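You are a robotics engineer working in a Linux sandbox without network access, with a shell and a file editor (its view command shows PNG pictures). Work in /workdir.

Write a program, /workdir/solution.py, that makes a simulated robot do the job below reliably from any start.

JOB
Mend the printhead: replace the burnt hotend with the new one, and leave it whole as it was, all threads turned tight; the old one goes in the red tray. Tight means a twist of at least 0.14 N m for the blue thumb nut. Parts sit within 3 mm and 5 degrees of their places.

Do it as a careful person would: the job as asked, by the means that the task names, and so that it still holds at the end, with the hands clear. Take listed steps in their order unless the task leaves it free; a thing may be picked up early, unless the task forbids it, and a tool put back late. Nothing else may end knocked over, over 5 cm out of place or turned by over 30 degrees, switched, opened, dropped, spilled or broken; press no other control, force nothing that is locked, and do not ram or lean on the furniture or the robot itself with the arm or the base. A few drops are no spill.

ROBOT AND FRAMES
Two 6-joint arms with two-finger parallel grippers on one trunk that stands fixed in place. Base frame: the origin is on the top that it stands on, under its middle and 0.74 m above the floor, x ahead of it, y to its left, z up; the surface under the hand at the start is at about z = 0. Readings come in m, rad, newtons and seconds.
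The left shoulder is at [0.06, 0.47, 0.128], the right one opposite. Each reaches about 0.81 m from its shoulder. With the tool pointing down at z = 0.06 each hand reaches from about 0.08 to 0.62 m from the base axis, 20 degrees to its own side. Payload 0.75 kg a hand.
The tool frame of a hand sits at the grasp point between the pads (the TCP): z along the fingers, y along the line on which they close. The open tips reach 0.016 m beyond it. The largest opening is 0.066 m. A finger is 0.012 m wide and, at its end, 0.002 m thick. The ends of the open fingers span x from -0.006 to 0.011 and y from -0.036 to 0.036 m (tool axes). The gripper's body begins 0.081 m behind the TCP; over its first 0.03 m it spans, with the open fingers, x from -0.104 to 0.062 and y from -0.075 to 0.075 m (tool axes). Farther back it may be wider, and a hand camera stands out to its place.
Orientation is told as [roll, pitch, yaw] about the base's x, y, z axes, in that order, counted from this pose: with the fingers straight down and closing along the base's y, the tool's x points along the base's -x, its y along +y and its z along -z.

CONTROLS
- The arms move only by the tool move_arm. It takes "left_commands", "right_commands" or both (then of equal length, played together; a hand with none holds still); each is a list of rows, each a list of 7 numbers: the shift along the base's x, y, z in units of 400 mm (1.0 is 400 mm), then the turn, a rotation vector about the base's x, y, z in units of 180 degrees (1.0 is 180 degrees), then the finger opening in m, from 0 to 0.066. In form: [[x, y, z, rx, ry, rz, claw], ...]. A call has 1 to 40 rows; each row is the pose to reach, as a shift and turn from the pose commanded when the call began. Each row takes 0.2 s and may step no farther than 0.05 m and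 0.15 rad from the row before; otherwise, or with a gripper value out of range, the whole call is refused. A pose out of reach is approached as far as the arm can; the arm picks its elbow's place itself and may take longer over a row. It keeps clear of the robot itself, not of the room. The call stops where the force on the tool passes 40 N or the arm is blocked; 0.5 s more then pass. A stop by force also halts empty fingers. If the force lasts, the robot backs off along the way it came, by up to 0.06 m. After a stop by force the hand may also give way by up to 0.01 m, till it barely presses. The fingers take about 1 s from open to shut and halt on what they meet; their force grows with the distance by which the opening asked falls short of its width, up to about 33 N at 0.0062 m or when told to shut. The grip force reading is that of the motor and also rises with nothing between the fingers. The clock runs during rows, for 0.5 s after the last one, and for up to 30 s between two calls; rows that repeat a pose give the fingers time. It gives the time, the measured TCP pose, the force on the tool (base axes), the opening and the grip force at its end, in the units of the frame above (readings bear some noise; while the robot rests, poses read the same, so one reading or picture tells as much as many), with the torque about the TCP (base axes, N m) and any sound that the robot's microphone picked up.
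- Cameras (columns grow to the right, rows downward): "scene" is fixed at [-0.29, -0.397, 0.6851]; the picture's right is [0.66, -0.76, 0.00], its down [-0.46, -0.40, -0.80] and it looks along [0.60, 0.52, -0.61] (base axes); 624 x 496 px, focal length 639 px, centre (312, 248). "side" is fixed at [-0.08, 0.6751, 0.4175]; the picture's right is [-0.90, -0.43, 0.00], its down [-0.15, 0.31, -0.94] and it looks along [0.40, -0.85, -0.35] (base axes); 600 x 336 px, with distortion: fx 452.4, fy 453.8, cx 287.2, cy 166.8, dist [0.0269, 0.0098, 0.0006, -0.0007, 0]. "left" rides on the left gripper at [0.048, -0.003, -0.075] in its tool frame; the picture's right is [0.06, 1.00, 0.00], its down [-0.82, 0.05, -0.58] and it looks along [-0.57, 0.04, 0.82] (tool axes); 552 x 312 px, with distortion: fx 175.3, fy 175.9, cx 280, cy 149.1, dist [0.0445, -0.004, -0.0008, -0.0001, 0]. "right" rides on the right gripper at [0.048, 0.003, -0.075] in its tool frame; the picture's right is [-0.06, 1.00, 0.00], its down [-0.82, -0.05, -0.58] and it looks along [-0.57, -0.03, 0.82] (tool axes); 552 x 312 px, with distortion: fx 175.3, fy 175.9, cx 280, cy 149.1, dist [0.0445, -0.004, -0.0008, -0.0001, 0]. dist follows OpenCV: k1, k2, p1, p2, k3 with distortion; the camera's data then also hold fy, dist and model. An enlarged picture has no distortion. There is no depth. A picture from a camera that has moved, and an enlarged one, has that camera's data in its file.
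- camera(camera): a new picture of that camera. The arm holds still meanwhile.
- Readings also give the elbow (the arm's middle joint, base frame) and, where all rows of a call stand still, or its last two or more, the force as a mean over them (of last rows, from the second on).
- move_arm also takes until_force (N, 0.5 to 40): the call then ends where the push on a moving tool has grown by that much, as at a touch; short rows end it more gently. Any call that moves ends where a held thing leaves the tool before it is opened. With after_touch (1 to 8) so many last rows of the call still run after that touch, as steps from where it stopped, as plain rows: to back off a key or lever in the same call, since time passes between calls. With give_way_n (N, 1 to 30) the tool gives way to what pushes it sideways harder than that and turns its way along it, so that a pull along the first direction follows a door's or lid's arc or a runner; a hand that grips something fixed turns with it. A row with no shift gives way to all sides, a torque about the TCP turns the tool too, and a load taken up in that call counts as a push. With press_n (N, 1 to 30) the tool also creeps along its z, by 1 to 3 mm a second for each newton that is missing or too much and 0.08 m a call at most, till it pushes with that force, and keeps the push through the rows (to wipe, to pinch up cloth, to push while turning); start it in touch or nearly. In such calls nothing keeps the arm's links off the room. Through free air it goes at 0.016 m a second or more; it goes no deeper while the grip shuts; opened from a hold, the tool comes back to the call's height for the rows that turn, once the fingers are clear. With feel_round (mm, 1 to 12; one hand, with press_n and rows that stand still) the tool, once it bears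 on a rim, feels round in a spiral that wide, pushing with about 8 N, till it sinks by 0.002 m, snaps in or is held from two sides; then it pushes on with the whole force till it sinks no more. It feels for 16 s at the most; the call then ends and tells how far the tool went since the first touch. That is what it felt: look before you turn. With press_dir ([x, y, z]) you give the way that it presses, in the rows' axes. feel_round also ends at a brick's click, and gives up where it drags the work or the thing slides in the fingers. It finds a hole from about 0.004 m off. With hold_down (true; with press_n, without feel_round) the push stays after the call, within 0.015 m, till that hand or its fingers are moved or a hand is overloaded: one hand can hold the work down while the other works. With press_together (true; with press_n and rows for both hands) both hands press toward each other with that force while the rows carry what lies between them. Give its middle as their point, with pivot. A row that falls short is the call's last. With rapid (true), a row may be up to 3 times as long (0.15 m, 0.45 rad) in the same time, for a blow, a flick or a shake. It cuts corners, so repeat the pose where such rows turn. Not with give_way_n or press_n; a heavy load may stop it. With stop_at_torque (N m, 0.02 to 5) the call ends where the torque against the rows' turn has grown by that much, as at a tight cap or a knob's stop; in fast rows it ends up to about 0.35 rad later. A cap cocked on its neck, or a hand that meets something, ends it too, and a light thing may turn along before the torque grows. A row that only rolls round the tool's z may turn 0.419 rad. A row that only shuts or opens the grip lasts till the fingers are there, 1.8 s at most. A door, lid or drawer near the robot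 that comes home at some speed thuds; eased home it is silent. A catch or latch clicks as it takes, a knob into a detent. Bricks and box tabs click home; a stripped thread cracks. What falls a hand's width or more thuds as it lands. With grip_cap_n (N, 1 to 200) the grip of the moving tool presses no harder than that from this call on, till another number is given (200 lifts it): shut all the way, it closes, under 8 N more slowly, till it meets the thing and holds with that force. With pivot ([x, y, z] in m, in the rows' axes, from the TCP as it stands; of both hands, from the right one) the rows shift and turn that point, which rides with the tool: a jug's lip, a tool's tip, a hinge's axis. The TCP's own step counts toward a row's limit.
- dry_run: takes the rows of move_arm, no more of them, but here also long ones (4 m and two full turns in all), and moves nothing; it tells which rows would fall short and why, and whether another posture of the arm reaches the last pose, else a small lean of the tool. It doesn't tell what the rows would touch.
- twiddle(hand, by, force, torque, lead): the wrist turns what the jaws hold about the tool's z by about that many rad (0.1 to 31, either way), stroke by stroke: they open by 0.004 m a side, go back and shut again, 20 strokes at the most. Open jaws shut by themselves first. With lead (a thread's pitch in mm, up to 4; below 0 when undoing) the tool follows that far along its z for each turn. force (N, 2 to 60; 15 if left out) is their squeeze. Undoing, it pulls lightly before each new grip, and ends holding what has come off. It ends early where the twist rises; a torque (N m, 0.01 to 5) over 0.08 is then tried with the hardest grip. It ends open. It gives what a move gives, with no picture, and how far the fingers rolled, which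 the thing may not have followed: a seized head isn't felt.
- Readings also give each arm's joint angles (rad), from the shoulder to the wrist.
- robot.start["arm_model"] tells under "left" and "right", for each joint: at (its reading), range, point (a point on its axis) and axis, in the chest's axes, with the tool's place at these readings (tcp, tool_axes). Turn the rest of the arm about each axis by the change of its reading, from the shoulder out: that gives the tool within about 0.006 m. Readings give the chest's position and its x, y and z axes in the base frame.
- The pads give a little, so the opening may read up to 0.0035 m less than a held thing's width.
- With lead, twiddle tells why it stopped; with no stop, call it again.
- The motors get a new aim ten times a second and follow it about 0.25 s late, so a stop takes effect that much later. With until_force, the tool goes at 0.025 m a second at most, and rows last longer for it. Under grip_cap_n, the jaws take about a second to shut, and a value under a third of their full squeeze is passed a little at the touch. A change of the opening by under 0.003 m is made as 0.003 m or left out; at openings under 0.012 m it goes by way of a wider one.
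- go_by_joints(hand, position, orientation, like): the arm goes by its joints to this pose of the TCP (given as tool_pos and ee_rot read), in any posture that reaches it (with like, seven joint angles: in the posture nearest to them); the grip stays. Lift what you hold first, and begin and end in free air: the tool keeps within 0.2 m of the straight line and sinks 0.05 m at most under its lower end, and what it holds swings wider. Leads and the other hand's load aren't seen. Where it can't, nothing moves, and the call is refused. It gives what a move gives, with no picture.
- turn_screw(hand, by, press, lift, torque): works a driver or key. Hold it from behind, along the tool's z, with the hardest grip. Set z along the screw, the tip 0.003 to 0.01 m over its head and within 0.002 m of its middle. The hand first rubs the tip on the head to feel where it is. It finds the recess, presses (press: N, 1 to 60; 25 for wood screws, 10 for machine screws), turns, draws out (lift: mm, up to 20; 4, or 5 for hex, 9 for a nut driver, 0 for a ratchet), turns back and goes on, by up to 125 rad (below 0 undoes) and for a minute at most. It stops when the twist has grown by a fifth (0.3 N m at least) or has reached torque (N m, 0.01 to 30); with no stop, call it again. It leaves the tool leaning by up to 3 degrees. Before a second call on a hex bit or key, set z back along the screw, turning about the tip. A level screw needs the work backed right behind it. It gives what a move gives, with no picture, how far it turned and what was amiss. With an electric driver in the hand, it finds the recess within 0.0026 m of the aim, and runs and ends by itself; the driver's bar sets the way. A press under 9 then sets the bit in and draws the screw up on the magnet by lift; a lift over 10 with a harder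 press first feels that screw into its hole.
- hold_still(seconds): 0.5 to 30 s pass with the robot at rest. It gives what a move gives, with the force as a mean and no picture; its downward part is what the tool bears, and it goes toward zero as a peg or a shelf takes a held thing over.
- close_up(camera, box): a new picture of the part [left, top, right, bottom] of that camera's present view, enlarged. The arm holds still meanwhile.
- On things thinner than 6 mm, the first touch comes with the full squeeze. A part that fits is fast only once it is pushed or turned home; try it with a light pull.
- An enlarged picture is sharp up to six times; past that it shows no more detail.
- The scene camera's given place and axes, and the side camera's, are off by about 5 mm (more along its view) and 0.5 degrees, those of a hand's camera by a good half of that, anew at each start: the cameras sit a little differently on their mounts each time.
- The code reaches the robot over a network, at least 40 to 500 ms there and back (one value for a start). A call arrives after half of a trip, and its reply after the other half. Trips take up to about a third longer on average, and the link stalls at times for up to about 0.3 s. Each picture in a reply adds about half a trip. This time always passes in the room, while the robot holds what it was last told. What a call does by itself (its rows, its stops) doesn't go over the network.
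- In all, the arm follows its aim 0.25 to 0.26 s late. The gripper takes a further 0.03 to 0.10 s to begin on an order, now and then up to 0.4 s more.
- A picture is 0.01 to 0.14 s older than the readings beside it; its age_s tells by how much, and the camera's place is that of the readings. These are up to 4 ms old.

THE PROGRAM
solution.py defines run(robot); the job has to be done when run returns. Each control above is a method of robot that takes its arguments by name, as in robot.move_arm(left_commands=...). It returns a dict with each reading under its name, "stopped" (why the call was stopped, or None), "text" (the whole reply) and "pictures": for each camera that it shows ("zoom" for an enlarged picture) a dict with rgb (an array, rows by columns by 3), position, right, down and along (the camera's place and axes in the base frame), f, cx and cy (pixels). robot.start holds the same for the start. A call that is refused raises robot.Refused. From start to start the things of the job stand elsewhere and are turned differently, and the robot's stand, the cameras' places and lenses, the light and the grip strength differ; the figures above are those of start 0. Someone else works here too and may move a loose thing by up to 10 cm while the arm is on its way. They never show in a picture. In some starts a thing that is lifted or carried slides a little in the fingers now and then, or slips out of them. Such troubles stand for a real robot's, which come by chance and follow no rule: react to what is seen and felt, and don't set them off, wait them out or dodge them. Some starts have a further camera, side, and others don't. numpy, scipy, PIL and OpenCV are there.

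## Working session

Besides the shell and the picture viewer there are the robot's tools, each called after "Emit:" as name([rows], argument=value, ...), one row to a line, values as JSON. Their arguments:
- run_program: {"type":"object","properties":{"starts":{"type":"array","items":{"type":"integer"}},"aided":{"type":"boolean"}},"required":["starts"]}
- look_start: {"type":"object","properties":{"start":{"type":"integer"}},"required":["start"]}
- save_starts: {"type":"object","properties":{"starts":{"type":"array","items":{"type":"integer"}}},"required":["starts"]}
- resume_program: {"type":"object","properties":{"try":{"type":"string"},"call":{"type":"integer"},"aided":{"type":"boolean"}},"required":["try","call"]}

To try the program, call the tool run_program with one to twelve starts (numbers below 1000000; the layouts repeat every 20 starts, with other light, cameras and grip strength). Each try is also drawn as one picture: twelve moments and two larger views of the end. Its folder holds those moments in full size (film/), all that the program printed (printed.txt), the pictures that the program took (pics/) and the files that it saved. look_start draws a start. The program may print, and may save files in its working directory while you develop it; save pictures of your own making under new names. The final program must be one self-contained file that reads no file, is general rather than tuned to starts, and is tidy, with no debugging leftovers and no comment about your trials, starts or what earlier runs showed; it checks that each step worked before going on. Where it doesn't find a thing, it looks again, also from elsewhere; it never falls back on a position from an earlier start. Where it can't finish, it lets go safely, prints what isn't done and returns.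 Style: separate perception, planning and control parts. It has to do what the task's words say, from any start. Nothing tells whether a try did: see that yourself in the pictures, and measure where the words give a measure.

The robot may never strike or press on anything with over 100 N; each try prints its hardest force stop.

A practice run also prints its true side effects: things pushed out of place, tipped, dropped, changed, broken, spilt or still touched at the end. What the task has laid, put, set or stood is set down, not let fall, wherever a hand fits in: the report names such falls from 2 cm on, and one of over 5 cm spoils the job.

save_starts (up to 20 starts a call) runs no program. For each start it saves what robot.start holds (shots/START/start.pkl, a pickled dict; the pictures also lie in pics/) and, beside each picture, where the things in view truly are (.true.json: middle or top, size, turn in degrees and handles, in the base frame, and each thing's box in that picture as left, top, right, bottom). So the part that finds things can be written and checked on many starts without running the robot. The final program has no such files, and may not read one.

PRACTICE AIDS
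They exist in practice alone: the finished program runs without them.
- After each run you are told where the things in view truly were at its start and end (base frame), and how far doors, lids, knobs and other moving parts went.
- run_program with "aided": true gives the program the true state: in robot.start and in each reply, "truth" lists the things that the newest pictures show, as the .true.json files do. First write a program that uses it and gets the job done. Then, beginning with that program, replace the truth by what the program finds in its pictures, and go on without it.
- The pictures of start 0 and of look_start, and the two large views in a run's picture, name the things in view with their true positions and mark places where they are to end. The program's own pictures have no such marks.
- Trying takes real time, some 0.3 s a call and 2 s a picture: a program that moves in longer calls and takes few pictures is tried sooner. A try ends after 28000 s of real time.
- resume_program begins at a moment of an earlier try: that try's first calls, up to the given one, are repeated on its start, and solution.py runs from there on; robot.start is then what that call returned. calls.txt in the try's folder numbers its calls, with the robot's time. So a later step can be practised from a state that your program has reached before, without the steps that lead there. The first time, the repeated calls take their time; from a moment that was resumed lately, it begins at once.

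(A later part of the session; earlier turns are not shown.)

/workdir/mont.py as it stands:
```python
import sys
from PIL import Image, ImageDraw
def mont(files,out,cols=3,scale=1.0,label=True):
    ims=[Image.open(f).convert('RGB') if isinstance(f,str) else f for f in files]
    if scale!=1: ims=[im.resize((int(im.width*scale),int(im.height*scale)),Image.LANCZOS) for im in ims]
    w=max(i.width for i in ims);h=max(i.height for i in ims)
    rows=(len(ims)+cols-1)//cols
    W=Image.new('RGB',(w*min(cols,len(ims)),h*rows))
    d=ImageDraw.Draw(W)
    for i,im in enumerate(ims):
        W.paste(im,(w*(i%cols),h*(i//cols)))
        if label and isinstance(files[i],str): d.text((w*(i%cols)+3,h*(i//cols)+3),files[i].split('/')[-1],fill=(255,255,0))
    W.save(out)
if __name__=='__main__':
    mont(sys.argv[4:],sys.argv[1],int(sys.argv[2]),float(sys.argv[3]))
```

View /workdir/view/a.png

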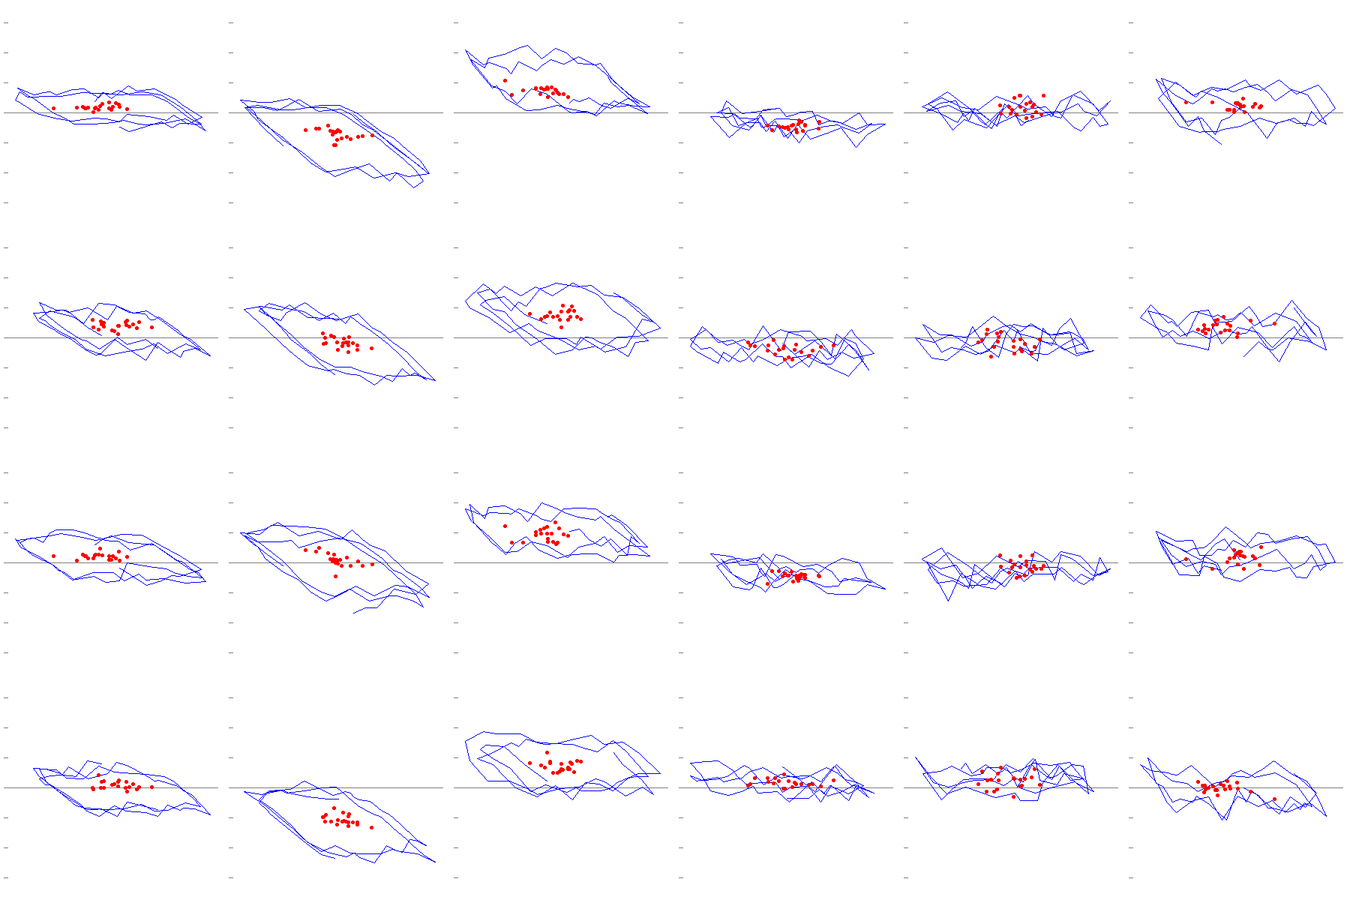

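```bash
mkdir -p /workdir/src; cd /workdir
cat > src/10_geometry.py <<'E'
import itertools

import cv2
import numpy as np
from scipy.spatial import ConvexHull
from scipy.spatial.transform import Rotation

MM = 0.001
DEG = np.pi / 180
X, Y, Z = np.eye(3)


# ======================================================================================
# Geometry: poses are 4 x 4 matrices, lengths are metres
# ======================================================================================

def unit(v):
    return np.asarray(v, float) / np.linalg.norm(v)


def turn(vector):
    return Rotation.from_rotvec(np.array(vector, float)).as_matrix()


def turn_vector(rotation):
    return Rotation.from_matrix(np.array(rotation)).as_rotvec()


def angle_between(a, b):
    return float(np.arccos(np.clip(unit(a) @ unit(b), -1, 1)))


def swing(a, b):
    """The shortest rotation that takes direction a to direction b."""
    axis = np.cross(a, b)
    if np.linalg.norm(axis) < 1e-9:
        axis = np.cross(a, X if abs(unit(a)[0]) < 0.9 else Y)
    return turn(unit(axis) * angle_between(a, b))


def pose(position=(0, 0, 0), rotation=np.eye(3)):
    result = np.eye(4)
    result[:3, :3], result[:3, 3] = rotation, position
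    return result


def inverse(frame):
    return pose(-frame[:3, :3].T @ frame[:3, 3], frame[:3, :3].T)


def carry(frame, points):
    return np.asarray(points, float) @ frame[:3, :3].T + frame[:3, 3]


def shifted(frame, shift):
    return pose(frame[:3, 3] + shift, frame[:3, :3])


def nudged(frame, step):
    """The frame shifted by step[:3] and turned about its origin by step[3:] (base axes)."""
    return pose(frame[:3, 3] + step[:3], turn(step[3:]) @ frame[:3, :3])


def step_between(start, end):
    return np.r_[end[:3, 3] - start[:3, 3], turn_vector(end[:3, :3] @ start[:3, :3].T)]


def heading(frame):
    return float(np.arctan2(frame[1, 0] - frame[0, 1], frame[0, 0] + frame[1, 1]))


FINGERS_DOWN = np.diag([-1.0, 1.0, -1.0])


def tool_axes(yaw=0.0, lean=0.0):
    """Fingers down, leant so that the camera's side sinks, then turned about the vertical."""
    return turn(Z * yaw) @ turn(-Y * lean) @ FINGERS_DOWN


class Chain:
    """Kinematics of one arm, from the model that the robot gives."""

    MOVING = [0, 1, 3, 4, 5, 6]

    def __init__(self, start, side):
        model = start["arm_model"][side]
        chest = np.array(start["chest position"])
        self.rest = np.array(model["at"])[self.MOVING]
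        self.limits = np.array(model["range"])[self.MOVING]
        self.points = np.array(model["point"])[self.MOVING] + chest
        self.axes = np.array([unit(model["axis"][i]) for i in self.MOVING])
        axes = Rotation.from_matrix(np.array(model["tool_axes"]).T).as_matrix()
        self.tool = pose(np.array(model["tcp"]) + chest, axes)

    def lay_out(self, joints):
        """The tool's pose, and each joint's place and axis."""
        turns = Rotation.from_rotvec(self.axes * (joints - self.rest)[:, None]).as_matrix()
        link, points, axes = np.eye(4), [], []
        for rotation, point, axis in zip(turns, self.points, self.axes):
            points.append(carry(link, point))
            axes.append(link[:3, :3] @ axis)
            link = link @ pose(point - rotation @ point, rotation)
        return link @ self.tool, np.array(points), np.array(axes)

    def forward(self, joints):
        return self.lay_out(joints)[0]

    def jacobian(self, joints):
        tool, points, axes = self.lay_out(joints)
        return tool, np.vstack([np.cross(axes, tool[:3, 3] - points).T, axes.T])

    def solve(self, target, seed):
        """The joint angles near seed that give the target pose, or None."""
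        joints = np.array(seed, float)
        for _ in range(40):
            tool, jacobian = self.jacobian(joints)
            error = step_between(tool, target)
            if np.abs(error).max() < 1e-6:
                return joints
            step = np.linalg.solve(jacobian.T @ jacobian + 1e-6 * np.eye(6), jacobian.T @ error)
            joints += step / max(1.0, np.abs(step).max() / 0.4)
        return None
E
cat > dev/lib.py <<'E'
import sys,glob,pickle,json,os
def load(*pats):
    g={}
    for f in sorted(glob.glob('/workdir/src/*.py')):
        if not pats or any(os.path.basename(f).startswith(p) for p in pats):
            exec(compile(open(f).read(),f,'exec'),g)
    return g
class Log:
    def __init__(s,robot):
        s.r=robot; s.start=robot.start; s.Refused=robot.Refused; s.log=[('start',{},s.strip(robot.start))]
    def strip(s,r):
        r=dict(r); r['pictures']={k:{a:b for a,b in p.items() if a!='rgb'} for k,p in r.get('pictures',{}).items()}; return r
    def __getattr__(s,n):
        f=getattr(s.r,n)
        def g(**k):
            r=f(**k); s.log.append((n,k,s.strip(r))); return r
        return g
    def save(s,extra=None): pickle.dump((s.log,extra),open('log.pkl','wb'))
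E
cat > dev/simple.py <<'E'
import lib
globals().update(lib.load('10'))
BAND=np.array([7,11,-9,3,4,7])*1e-3
class SArm:
    def __init__(s,robot,h):
        s.r=robot;s.h=h;s.K=Chain(robot.start,h);s.aim=s.K.rest.copy();s.w=0.066;s.take(robot.start)
    def take(s,r):
        s.last=r; s.T=pose(r[s.h+'_tool_pos'],Rotation.from_euler('xyz',r[s.h+'_ee_rot']).as_matrix()@FINGERS_DOWN)
        s.q=s.K.solve(s.T,np.array(r[s.h+'_joint angles'])[Chain.MOVING]); s.width=r[s.h+'_width']
    def play(s,seq,**k):
        for i in range(0,len(seq),40):
            T0=s.K.forward(s.aim); rows=[]
            for q in seq[i:i+40]:
                d=step_between(T0,s.K.forward(q)); rows.append([float(x) for x in (*(d[:3]/0.4),*(d[3:]/np.pi),s.w)])
            r=s.r.move_arm(**{s.h+'_commands':rows},**k); s.aim=q.copy(); s.take(r)
            if r['stopped']: s.aim=s.q.copy(); print('STOP',r['stopped']); break
        return r
    def line(s,q,step=0.035):
        n=1
        while True:
            seq=[s.aim+(q-s.aim)*i/n for i in range(n+1)]
            Ts=[s.K.forward(x) for x in seq]; d=np.array([step_between(a,b) for a,b in zip(Ts,Ts[1:])])
            if np.linalg.norm(d[:,:3],axis=1).max()<step and np.linalg.norm(d[:,3:],axis=1).max()<0.13: return seq[1:]
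            n+=1
    def dither(s,q,a=2.0,n=10): return [q+BAND*a*(-1)**k*(1-k/n) for k in range(n+1)]
    def go(s,T,dither=True,seed=None,**k):
        q=s.K.solve(T,s.aim if seed is None else seed)
        r=s.play(s.line(q)+(s.dither(q) if dither else []),**k)
        if dither: s.aim=s.q.copy()
        return r
    def grip(s,w,n=1,**k):
        s.w=w; return s.play([s.aim]*n,**k)
def proj(p,P):
    d=np.array(P)-p['position']; z=d@p['along']
    return np.array([p['cx']+p['f']*(d@p['right'])/z,p['cy']+p['f']*(d@p['down'])/z]),z
def zoom(robot,cam,p,P,rad):
    uv,z=proj(p,P); H,W=p['rgb'].shape[:2]; h=min(max(p['f']*rad/z,H/12),H/2-1); w=h*W/H
    u=np.clip(uv[0],w,W-w); v=np.clip(uv[1],h,H-h)
    return robot.close_up(camera=cam,box=[int(u-w),int(v-h),int(u+w),int(v+h)])['pictures']['zoom']
E
cat > solution.py <<'E'
import sys; sys.path.insert(0,'/workdir/dev')
from simple import *
def run(robot):
    robot=lib.Log(robot)
    try: main(robot)
    finally: robot.save()
def main(robot):
    th={t['name']:t for t in robot.start['truth']}
    P=np.array(th['printhead']['centre']); P[2]=0; Hn=np.array(th['new hotend']['centre'])
    L,R=SArm(robot,'left'),SArm(robot,'right')
    R.go(pose([0.22,-0.40,0.25],tool_axes()),False); L.go(pose([0.22,0.40,0.25],tool_axes()),False)
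    for cam in ('scene','side'):
        p=robot.camera(camera=cam)['pictures'][cam]
        for Q,rad in ((P+[0,0,0.05],0.3),(P+[0,0,0.06],0.085),(P+[0,0,0.09],0.03),(Hn,0.03),(P+[-0.03,0.2,0.02],0.05),(P+[-0.015,-0.205,0.02],0.07)):
            zoom(robot,cam,p,Q,rad)
    def shots(A,items):
        p=robot.camera(camera=A.h)['pictures'][A.h]
        for Q,rad in items: zoom(robot,A.h,p,Q,rad)
    tip=lambda A: carry(A.T,[0,0,0.01])
    L.go(pose(P+[0.02,0.2,0.16],tool_axes())); shots(L,[(P+[-0.03,0.2,0.02],0.06),(tip(L),0.022)])
    L.go(pose(Hn+[0.02,0.02,0.13],tool_axes())); shots(L,[(Hn,0.03)])
    L.go(pose(P+[0,0.1,0.19],tool_axes()),False)
    for off,yaw,lean in (([0.02,0,0.17],0,0),([0,0.038,0.15],0,0),([0,0,0.15],-90,0),([0,0.04,0.17],-90,25),([-0.05,0.04,0.16],-45,40),([-0.06,0,0.15],0,50)):
        L.go(pose(P+off,tool_axes(yaw*DEG,lean*DEG))); shots(L,[(P+[0,0,0.06],0.07),(P+[0,0.02,0.09],0.03)]); print(L.q)
    L.go(pose(P+[0,0.1,0.2],tool_axes()),False); L.go(pose([0.22,0.40,0.25],tool_axes()),False)
    R.go(pose(P+[0.03,-0.205,0.16],tool_axes())); shots(R,[(P+[-0.015,-0.205,0.02],0.07),(tip(R),0.022)])
    for off,yaw,lean in (([0,-0.038,0.15],0,0),([0,0,0.15],90,0),([-0.02,-0.07,0.15],70,40)):
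        R.go(pose(P+off,tool_axes(yaw*DEG,lean*DEG))); shots(R,[(P+[0,0,0.06],0.07),(P+[0,-0.02,0.09],0.03)])
    R.go(pose(P+[0,-0.1,0.2],tool_axes()),False);R.go(pose([0.22,-0.40,0.25],tool_axes()),False)
    # gripper from outside
    for yaw,w in ((0,0.066),(-40,0.02),(-130,0.02),(50,0.066)):
        L.w=w; L.go(pose(P+[0,0.17,0.10],tool_axes(yaw*DEG))); shots(L,[(tip(L),0.022)])
        for cam in ('scene',):
            p=robot.camera(camera=cam)['pictures'][cam]
            zoom(robot,cam,p,carry(L.T,[0,0,-0.07]),0.12); zoom(robot,cam,p,carry(L.T,[0,0,-0.01]),0.03)
E
```

```text
(no output)
```

Emit:
run_program(starts=[4,25], aided=true)

```text
start 4: the program crashed; ended at 23 s after 24 calls; force stops 0; side effects: none; picture: runs/006_start4/film.png
truly, at the start (base frame, m): new hotend middle [0.22, 0.076, 0.023], turned -7.0 degrees; orange fan cover middle [0.285, -0.03, 0.087], turned -90.0 degrees; blue thumb nut middle [0.285, 0.008, 0.108], turned -90.0 degrees; blue thumb nut middle [0.285, -0.068, 0.108], turned -90.0 degrees; burnt hotend middle [0.285, -0.03, 0.074], turned -90.0 degrees; head scrap top [0.27, -0.235, 0.016], turned -90.0 degrees; printhead middle [0.285, -0.03, 0.06], turned -90.0 degrees; red tray middle [0.27, -0.235, 0.024], turned -90.0 degrees; printhead kit board middle [0.3, -0.03, 0.019], turned -90.0 degrees; leaflet middle [0.574, -0.145, 0.133], turned -88.0 degrees; blue cloth middle [0.314, 0.415, 0.023], its own corners [[0.237, 0.438, 0.001], [0.244, 0.326, 0.007], [0.391, 0.449, 0.001], [0.298, 0.476, 0.018]], 21% lying open
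truly, at the end (base frame, m): new hotend middle [0.22, 0.076, 0.023], turned -7.0 degrees; orange fan cover middle [0.285, -0.03, 0.087], turned -90.0 degrees; blue thumb nut middle [0.285, 0.008, 0.108], turned -90.0 degrees; blue thumb nut middle [0.285, -0.068, 0.108], turned -90.0 degrees; burnt hotend middle [0.285, -0.03, 0.074], turned -90.0 degrees; head scrap top [0.27, -0.235, 0.016], turned -90.0 degrees; printhead middle [0.285, -0.03, 0.06], turned -90.0 degrees; printhead kit board middle [0.3, -0.03, 0.019], turned -90.0 degrees; red tray middle [0.27, -0.235, 0.024], turned -90.0 degrees; leaflet middle [0.574, -0.145, 0.133], turned -88.0 degrees; blue cloth middle [0.314, 0.415, 0.023], its own corners [[0.237, 0.438, 0.001], [0.244, 0.326, 0.007], [0.391, 0.449, 0.001], [0.298, 0.476, 0.018]], 21% lying open
Traceback (most recent call last):
  File "solution.py", line 5, in run
    try: main(robot)
         ~~~~^^^^^^^
  File "solution.py", line 24, in main
    L.go(pose(P+off,tool_axes(yaw*DEG,lean*DEG))); shots(L,[(P+[0,0,0.06],0.07),(P+[0,0.02,0.09],0.03)]); print(L.q)
    ~~~~^^^^^^^^^^^^^^^^^^^^^^^^^^^^^^^^^^^^^^^^^
  File "/workdir/dev/simple.py", line 28, in go
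    r=s.play(s.line(q)+(s.dither(q) if dither else []),**k)
             ~~~~~~^^^
  File "/workdir/dev/simple.py", line 21, in line
    seq=[s.aim+(q-s.aim)*i/n for i in range(n+1)]
                ~^~~~~~
TypeError: unsupported operand type(s) for -: 'NoneType' and 'float'

start 25: the program crashed; ended at 58 s after 58 calls; force stops 0; side effects: none; picture: runs/006_start25/film.png
truly, at the start (base frame, m): new hotend middle [0.221, 0.197, 0.023], turned -46.0 degrees; orange fan cover middle [0.235, 0.07, 0.087], turned -90.0 degrees; blue thumb nut middle [0.235, 0.108, 0.108], turned -90.0 degrees; blue thumb nut middle [0.235, 0.032, 0.108], turned -90.0 degrees; burnt hotend middle [0.235, 0.07, 0.074], turned -90.0 degrees; head scrap top [0.22, -0.135, 0.016], turned -90.0 degrees; leaflet middle [0.515, 0.052, 0.133], turned -99.0 degrees; red tray middle [0.22, -0.135, 0.024], turned -90.0 degrees; printhead middle [0.235, 0.07, 0.06], turned -90.0 degrees; printhead kit board middle [0.25, 0.07, 0.019], turned -90.0 degrees; blue cloth middle [0.264, 0.515, 0.023], its own corners [[0.187, 0.538, 0.001], [0.194, 0.426, 0.007], [0.341, 0.549, 0.001], [0.248, 0.576, 0.018]], 21% lying open
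truly, at the end (base frame, m): new hotend middle [0.221, 0.197, 0.023], turned -46.0 degrees; orange fan cover middle [0.235, 0.07, 0.087], turned -90.0 degrees; blue thumb nut middle [0.235, 0.108, 0.108], turned -90.0 degrees; blue thumb nut middle [0.235, 0.032, 0.108], turned -90.0 degrees; burnt hotend middle [0.235, 0.07, 0.074], turned -90.0 degrees; head scrap top [0.22, -0.135, 0.016], turned -90.0 degrees; printhead middle [0.235, 0.07, 0.06], turned -90.0 degrees; printhead kit board middle [0.25, 0.07, 0.019], turned -90.0 degrees; red tray middle [0.22, -0.135, 0.024], turned -90.0 degrees; blue cloth middle [0.264, 0.515, 0.023], its own corners [[0.187, 0.538, 0.001], [0.194, 0.426, 0.007], [0.341, 0.549, 0.001], [0.248, 0.576, 0.018]], 21% lying open; leaflet middle [0.515, 0.052, 0.133], turned -99.0 degrees
[ 1.11543914e+00  3.11464947e-01  1.35906390e+00 -6.43391909e-04
  1.47395943e+00  1.11862701e+00]
[ 1.12314684e+00  1.69890287e-01  1.61542961e+00 -2.07423335e-04
  1.35826815e+00  1.11730842e+00]
[ 1.14451667  0.299029    1.43124457  0.02978773  1.43537214 -0.43158892]
[ 1.00203757 -0.07546479  1.91289223  0.27969989  0.94908134 -0.68660304]
[ 1.33104643 -0.16716894  2.10977692 -0.4334817   0.76558674  0.62040706]
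[ 1.33202616 -0.16723192  2.11019831 -0.43619716  0.76721578  0.62669015]
Traceback (most recent call last):
  File "solution.py", line 5, in run
    try: main(robot)
         ~~~~^^^^^^^
  File "solution.py", line 28, in main
    R.go(pose(P+off,tool_axes(yaw*DEG,lean*DEG))); shots(R,[(P+[0,0,0.06],0.07),(P+[0,-0.02,0.09],0.03)])
    ~~~~^^^^^^^^^^^^^^^^^^^^^^^^^^^^^^^^^^^^^^^^^
  File "/workdir/dev/simple.py", line 28, in go
    r=s.play(s.line(q)+(s.dither(q) if dither else []),**k)
             ~~~~~~^^^
  File "/workdir/dev/simple.py", line 21, in line
    seq=[s.aim+(q-s.aim)*i/n for i in range(n+1)]
                ~^~~~~~
TypeError: unsupported operand type(s) for -: 'NoneType' and 'float'
```

```bash
cd /workdir
ls runs/006_start25/pics/*.png | xargs -n1 basename | tr '\n' ' '; echo; ls runs/006_start4/pics/*.png | xargs -n1 basename | tr '\n' ' '; python3 - <<'E'
import pickle
log,_=pickle.load(open('/workdir/runs/006_start25/log.pkl','rb'))
for i,(n,k,r) in enumerate(log):
    if n=='move_arm' and ('short' in r['text'] or r['stopped']): print(i,r['stopped'],[l for l in r['text'].split('\n') if 'short' in l], [k for k in r])
E
```

```text
000_left.png 000_right.png 000_scene.png 000_side.png 004_scene.png 005_zoom.png 006_zoom.png 007_zoom.png 008_zoom.png 009_zoom.png 010_zoom.png 011_side.png 012_zoom.png 013_zoom.png 014_zoom.png 015_zoom.png 016_zoom.png 017_zoom.png 020_left.png 021_zoom.png 022_zoom.png 024_left.png 025_zoom.png 029_left.png 030_zoom.png 031_zoom.png 034_left.png 035_zoom.png 036_zoom.png 039_left.png 040_zoom.png 041_zoom.png 043_left.png 044_zoom.png 045_zoom.png 048_left.png 049_zoom.png 050_zoom.png 052_left.png 053_zoom.png 054_zoom.png 060_right.png 061_zoom.png 062_zoom.png 064_right.png 065_zoom.png 067_zoom.png 
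000_left.png 000_right.png 000_scene.png 000_side.png 004_scene.png 005_zoom.png 006_zoom.png 007_zoom.png 008_zoom.png 009_zoom.png 010_zoom.png 011_side.png 012_zoom.png 013_zoom.png 014_zoom.png 015_zoom.png 016_zoom.png 017_zoom.png 020_left.png 021_zoom.png 022_zoom.png 024_left.png 025_zoom.png 41 None ["left hand out of reach, approached as far as the arm can: row 7 (row 7: the arm would meet the robot's body; short by 0.01 m and 0.122 rad)"] ['stopped', 'text', 'clock', 'left_tool_pos', 'left_ee_rot', 'left_wrist_force', 'left_torque', 'left_width', 'left_grasp_force', 'left_joint angles', 'left_elbow', 'left hand out of reach, approached as far as the arm can', 'right_tool_pos', 'right_ee_rot', 'right_wrist_force', 'right_torque', 'right_width', 'right_grasp_force', 'right_joint angles', 'right_elbow', "left joints allow a turn about the tool's z of", 'chest position', 'chest axes', 'truth', 'pictures']
45 None ["left hand out of reach, approached as far as the arm can: row 1 (row 1: the arm would meet the robot's body; short by 0.006 m and 0.087 rad)"] ['stopped', 'text', 'clock', 'left_tool_pos', 'left_ee_rot', 'left_wrist_force', 'left_torque', 'left_width', 'left_grasp_force', 'left_joint angles', 'left_elbow', 'left hand out of reach, approached as far as the arm can', 'right_tool_pos', 'right_ee_rot', 'right_wrist_force', 'right_torque', 'right_width', 'right_grasp_force', 'right_joint angles', 'right_elbow', "left joints allow a turn about the tool's z of", 'chest position', 'chest axes', 'truth', 'pictures']
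```

```bash
cd /workdir; a=runs/006_start25/pics; b=runs/006_start4/pics; python3 mont.py view/a.png 3 1 $a/006_zoom.png $a/007_zoom.png $b/008_zoom.png $b/014_zoom.png $b/025_zoom.png $a/022_zoom.png; python3 mont.py view/b.png 3 1 $a/{030,035,036,040,041,044,049,050,061}_zoom.png
```

```text
(no output)
```

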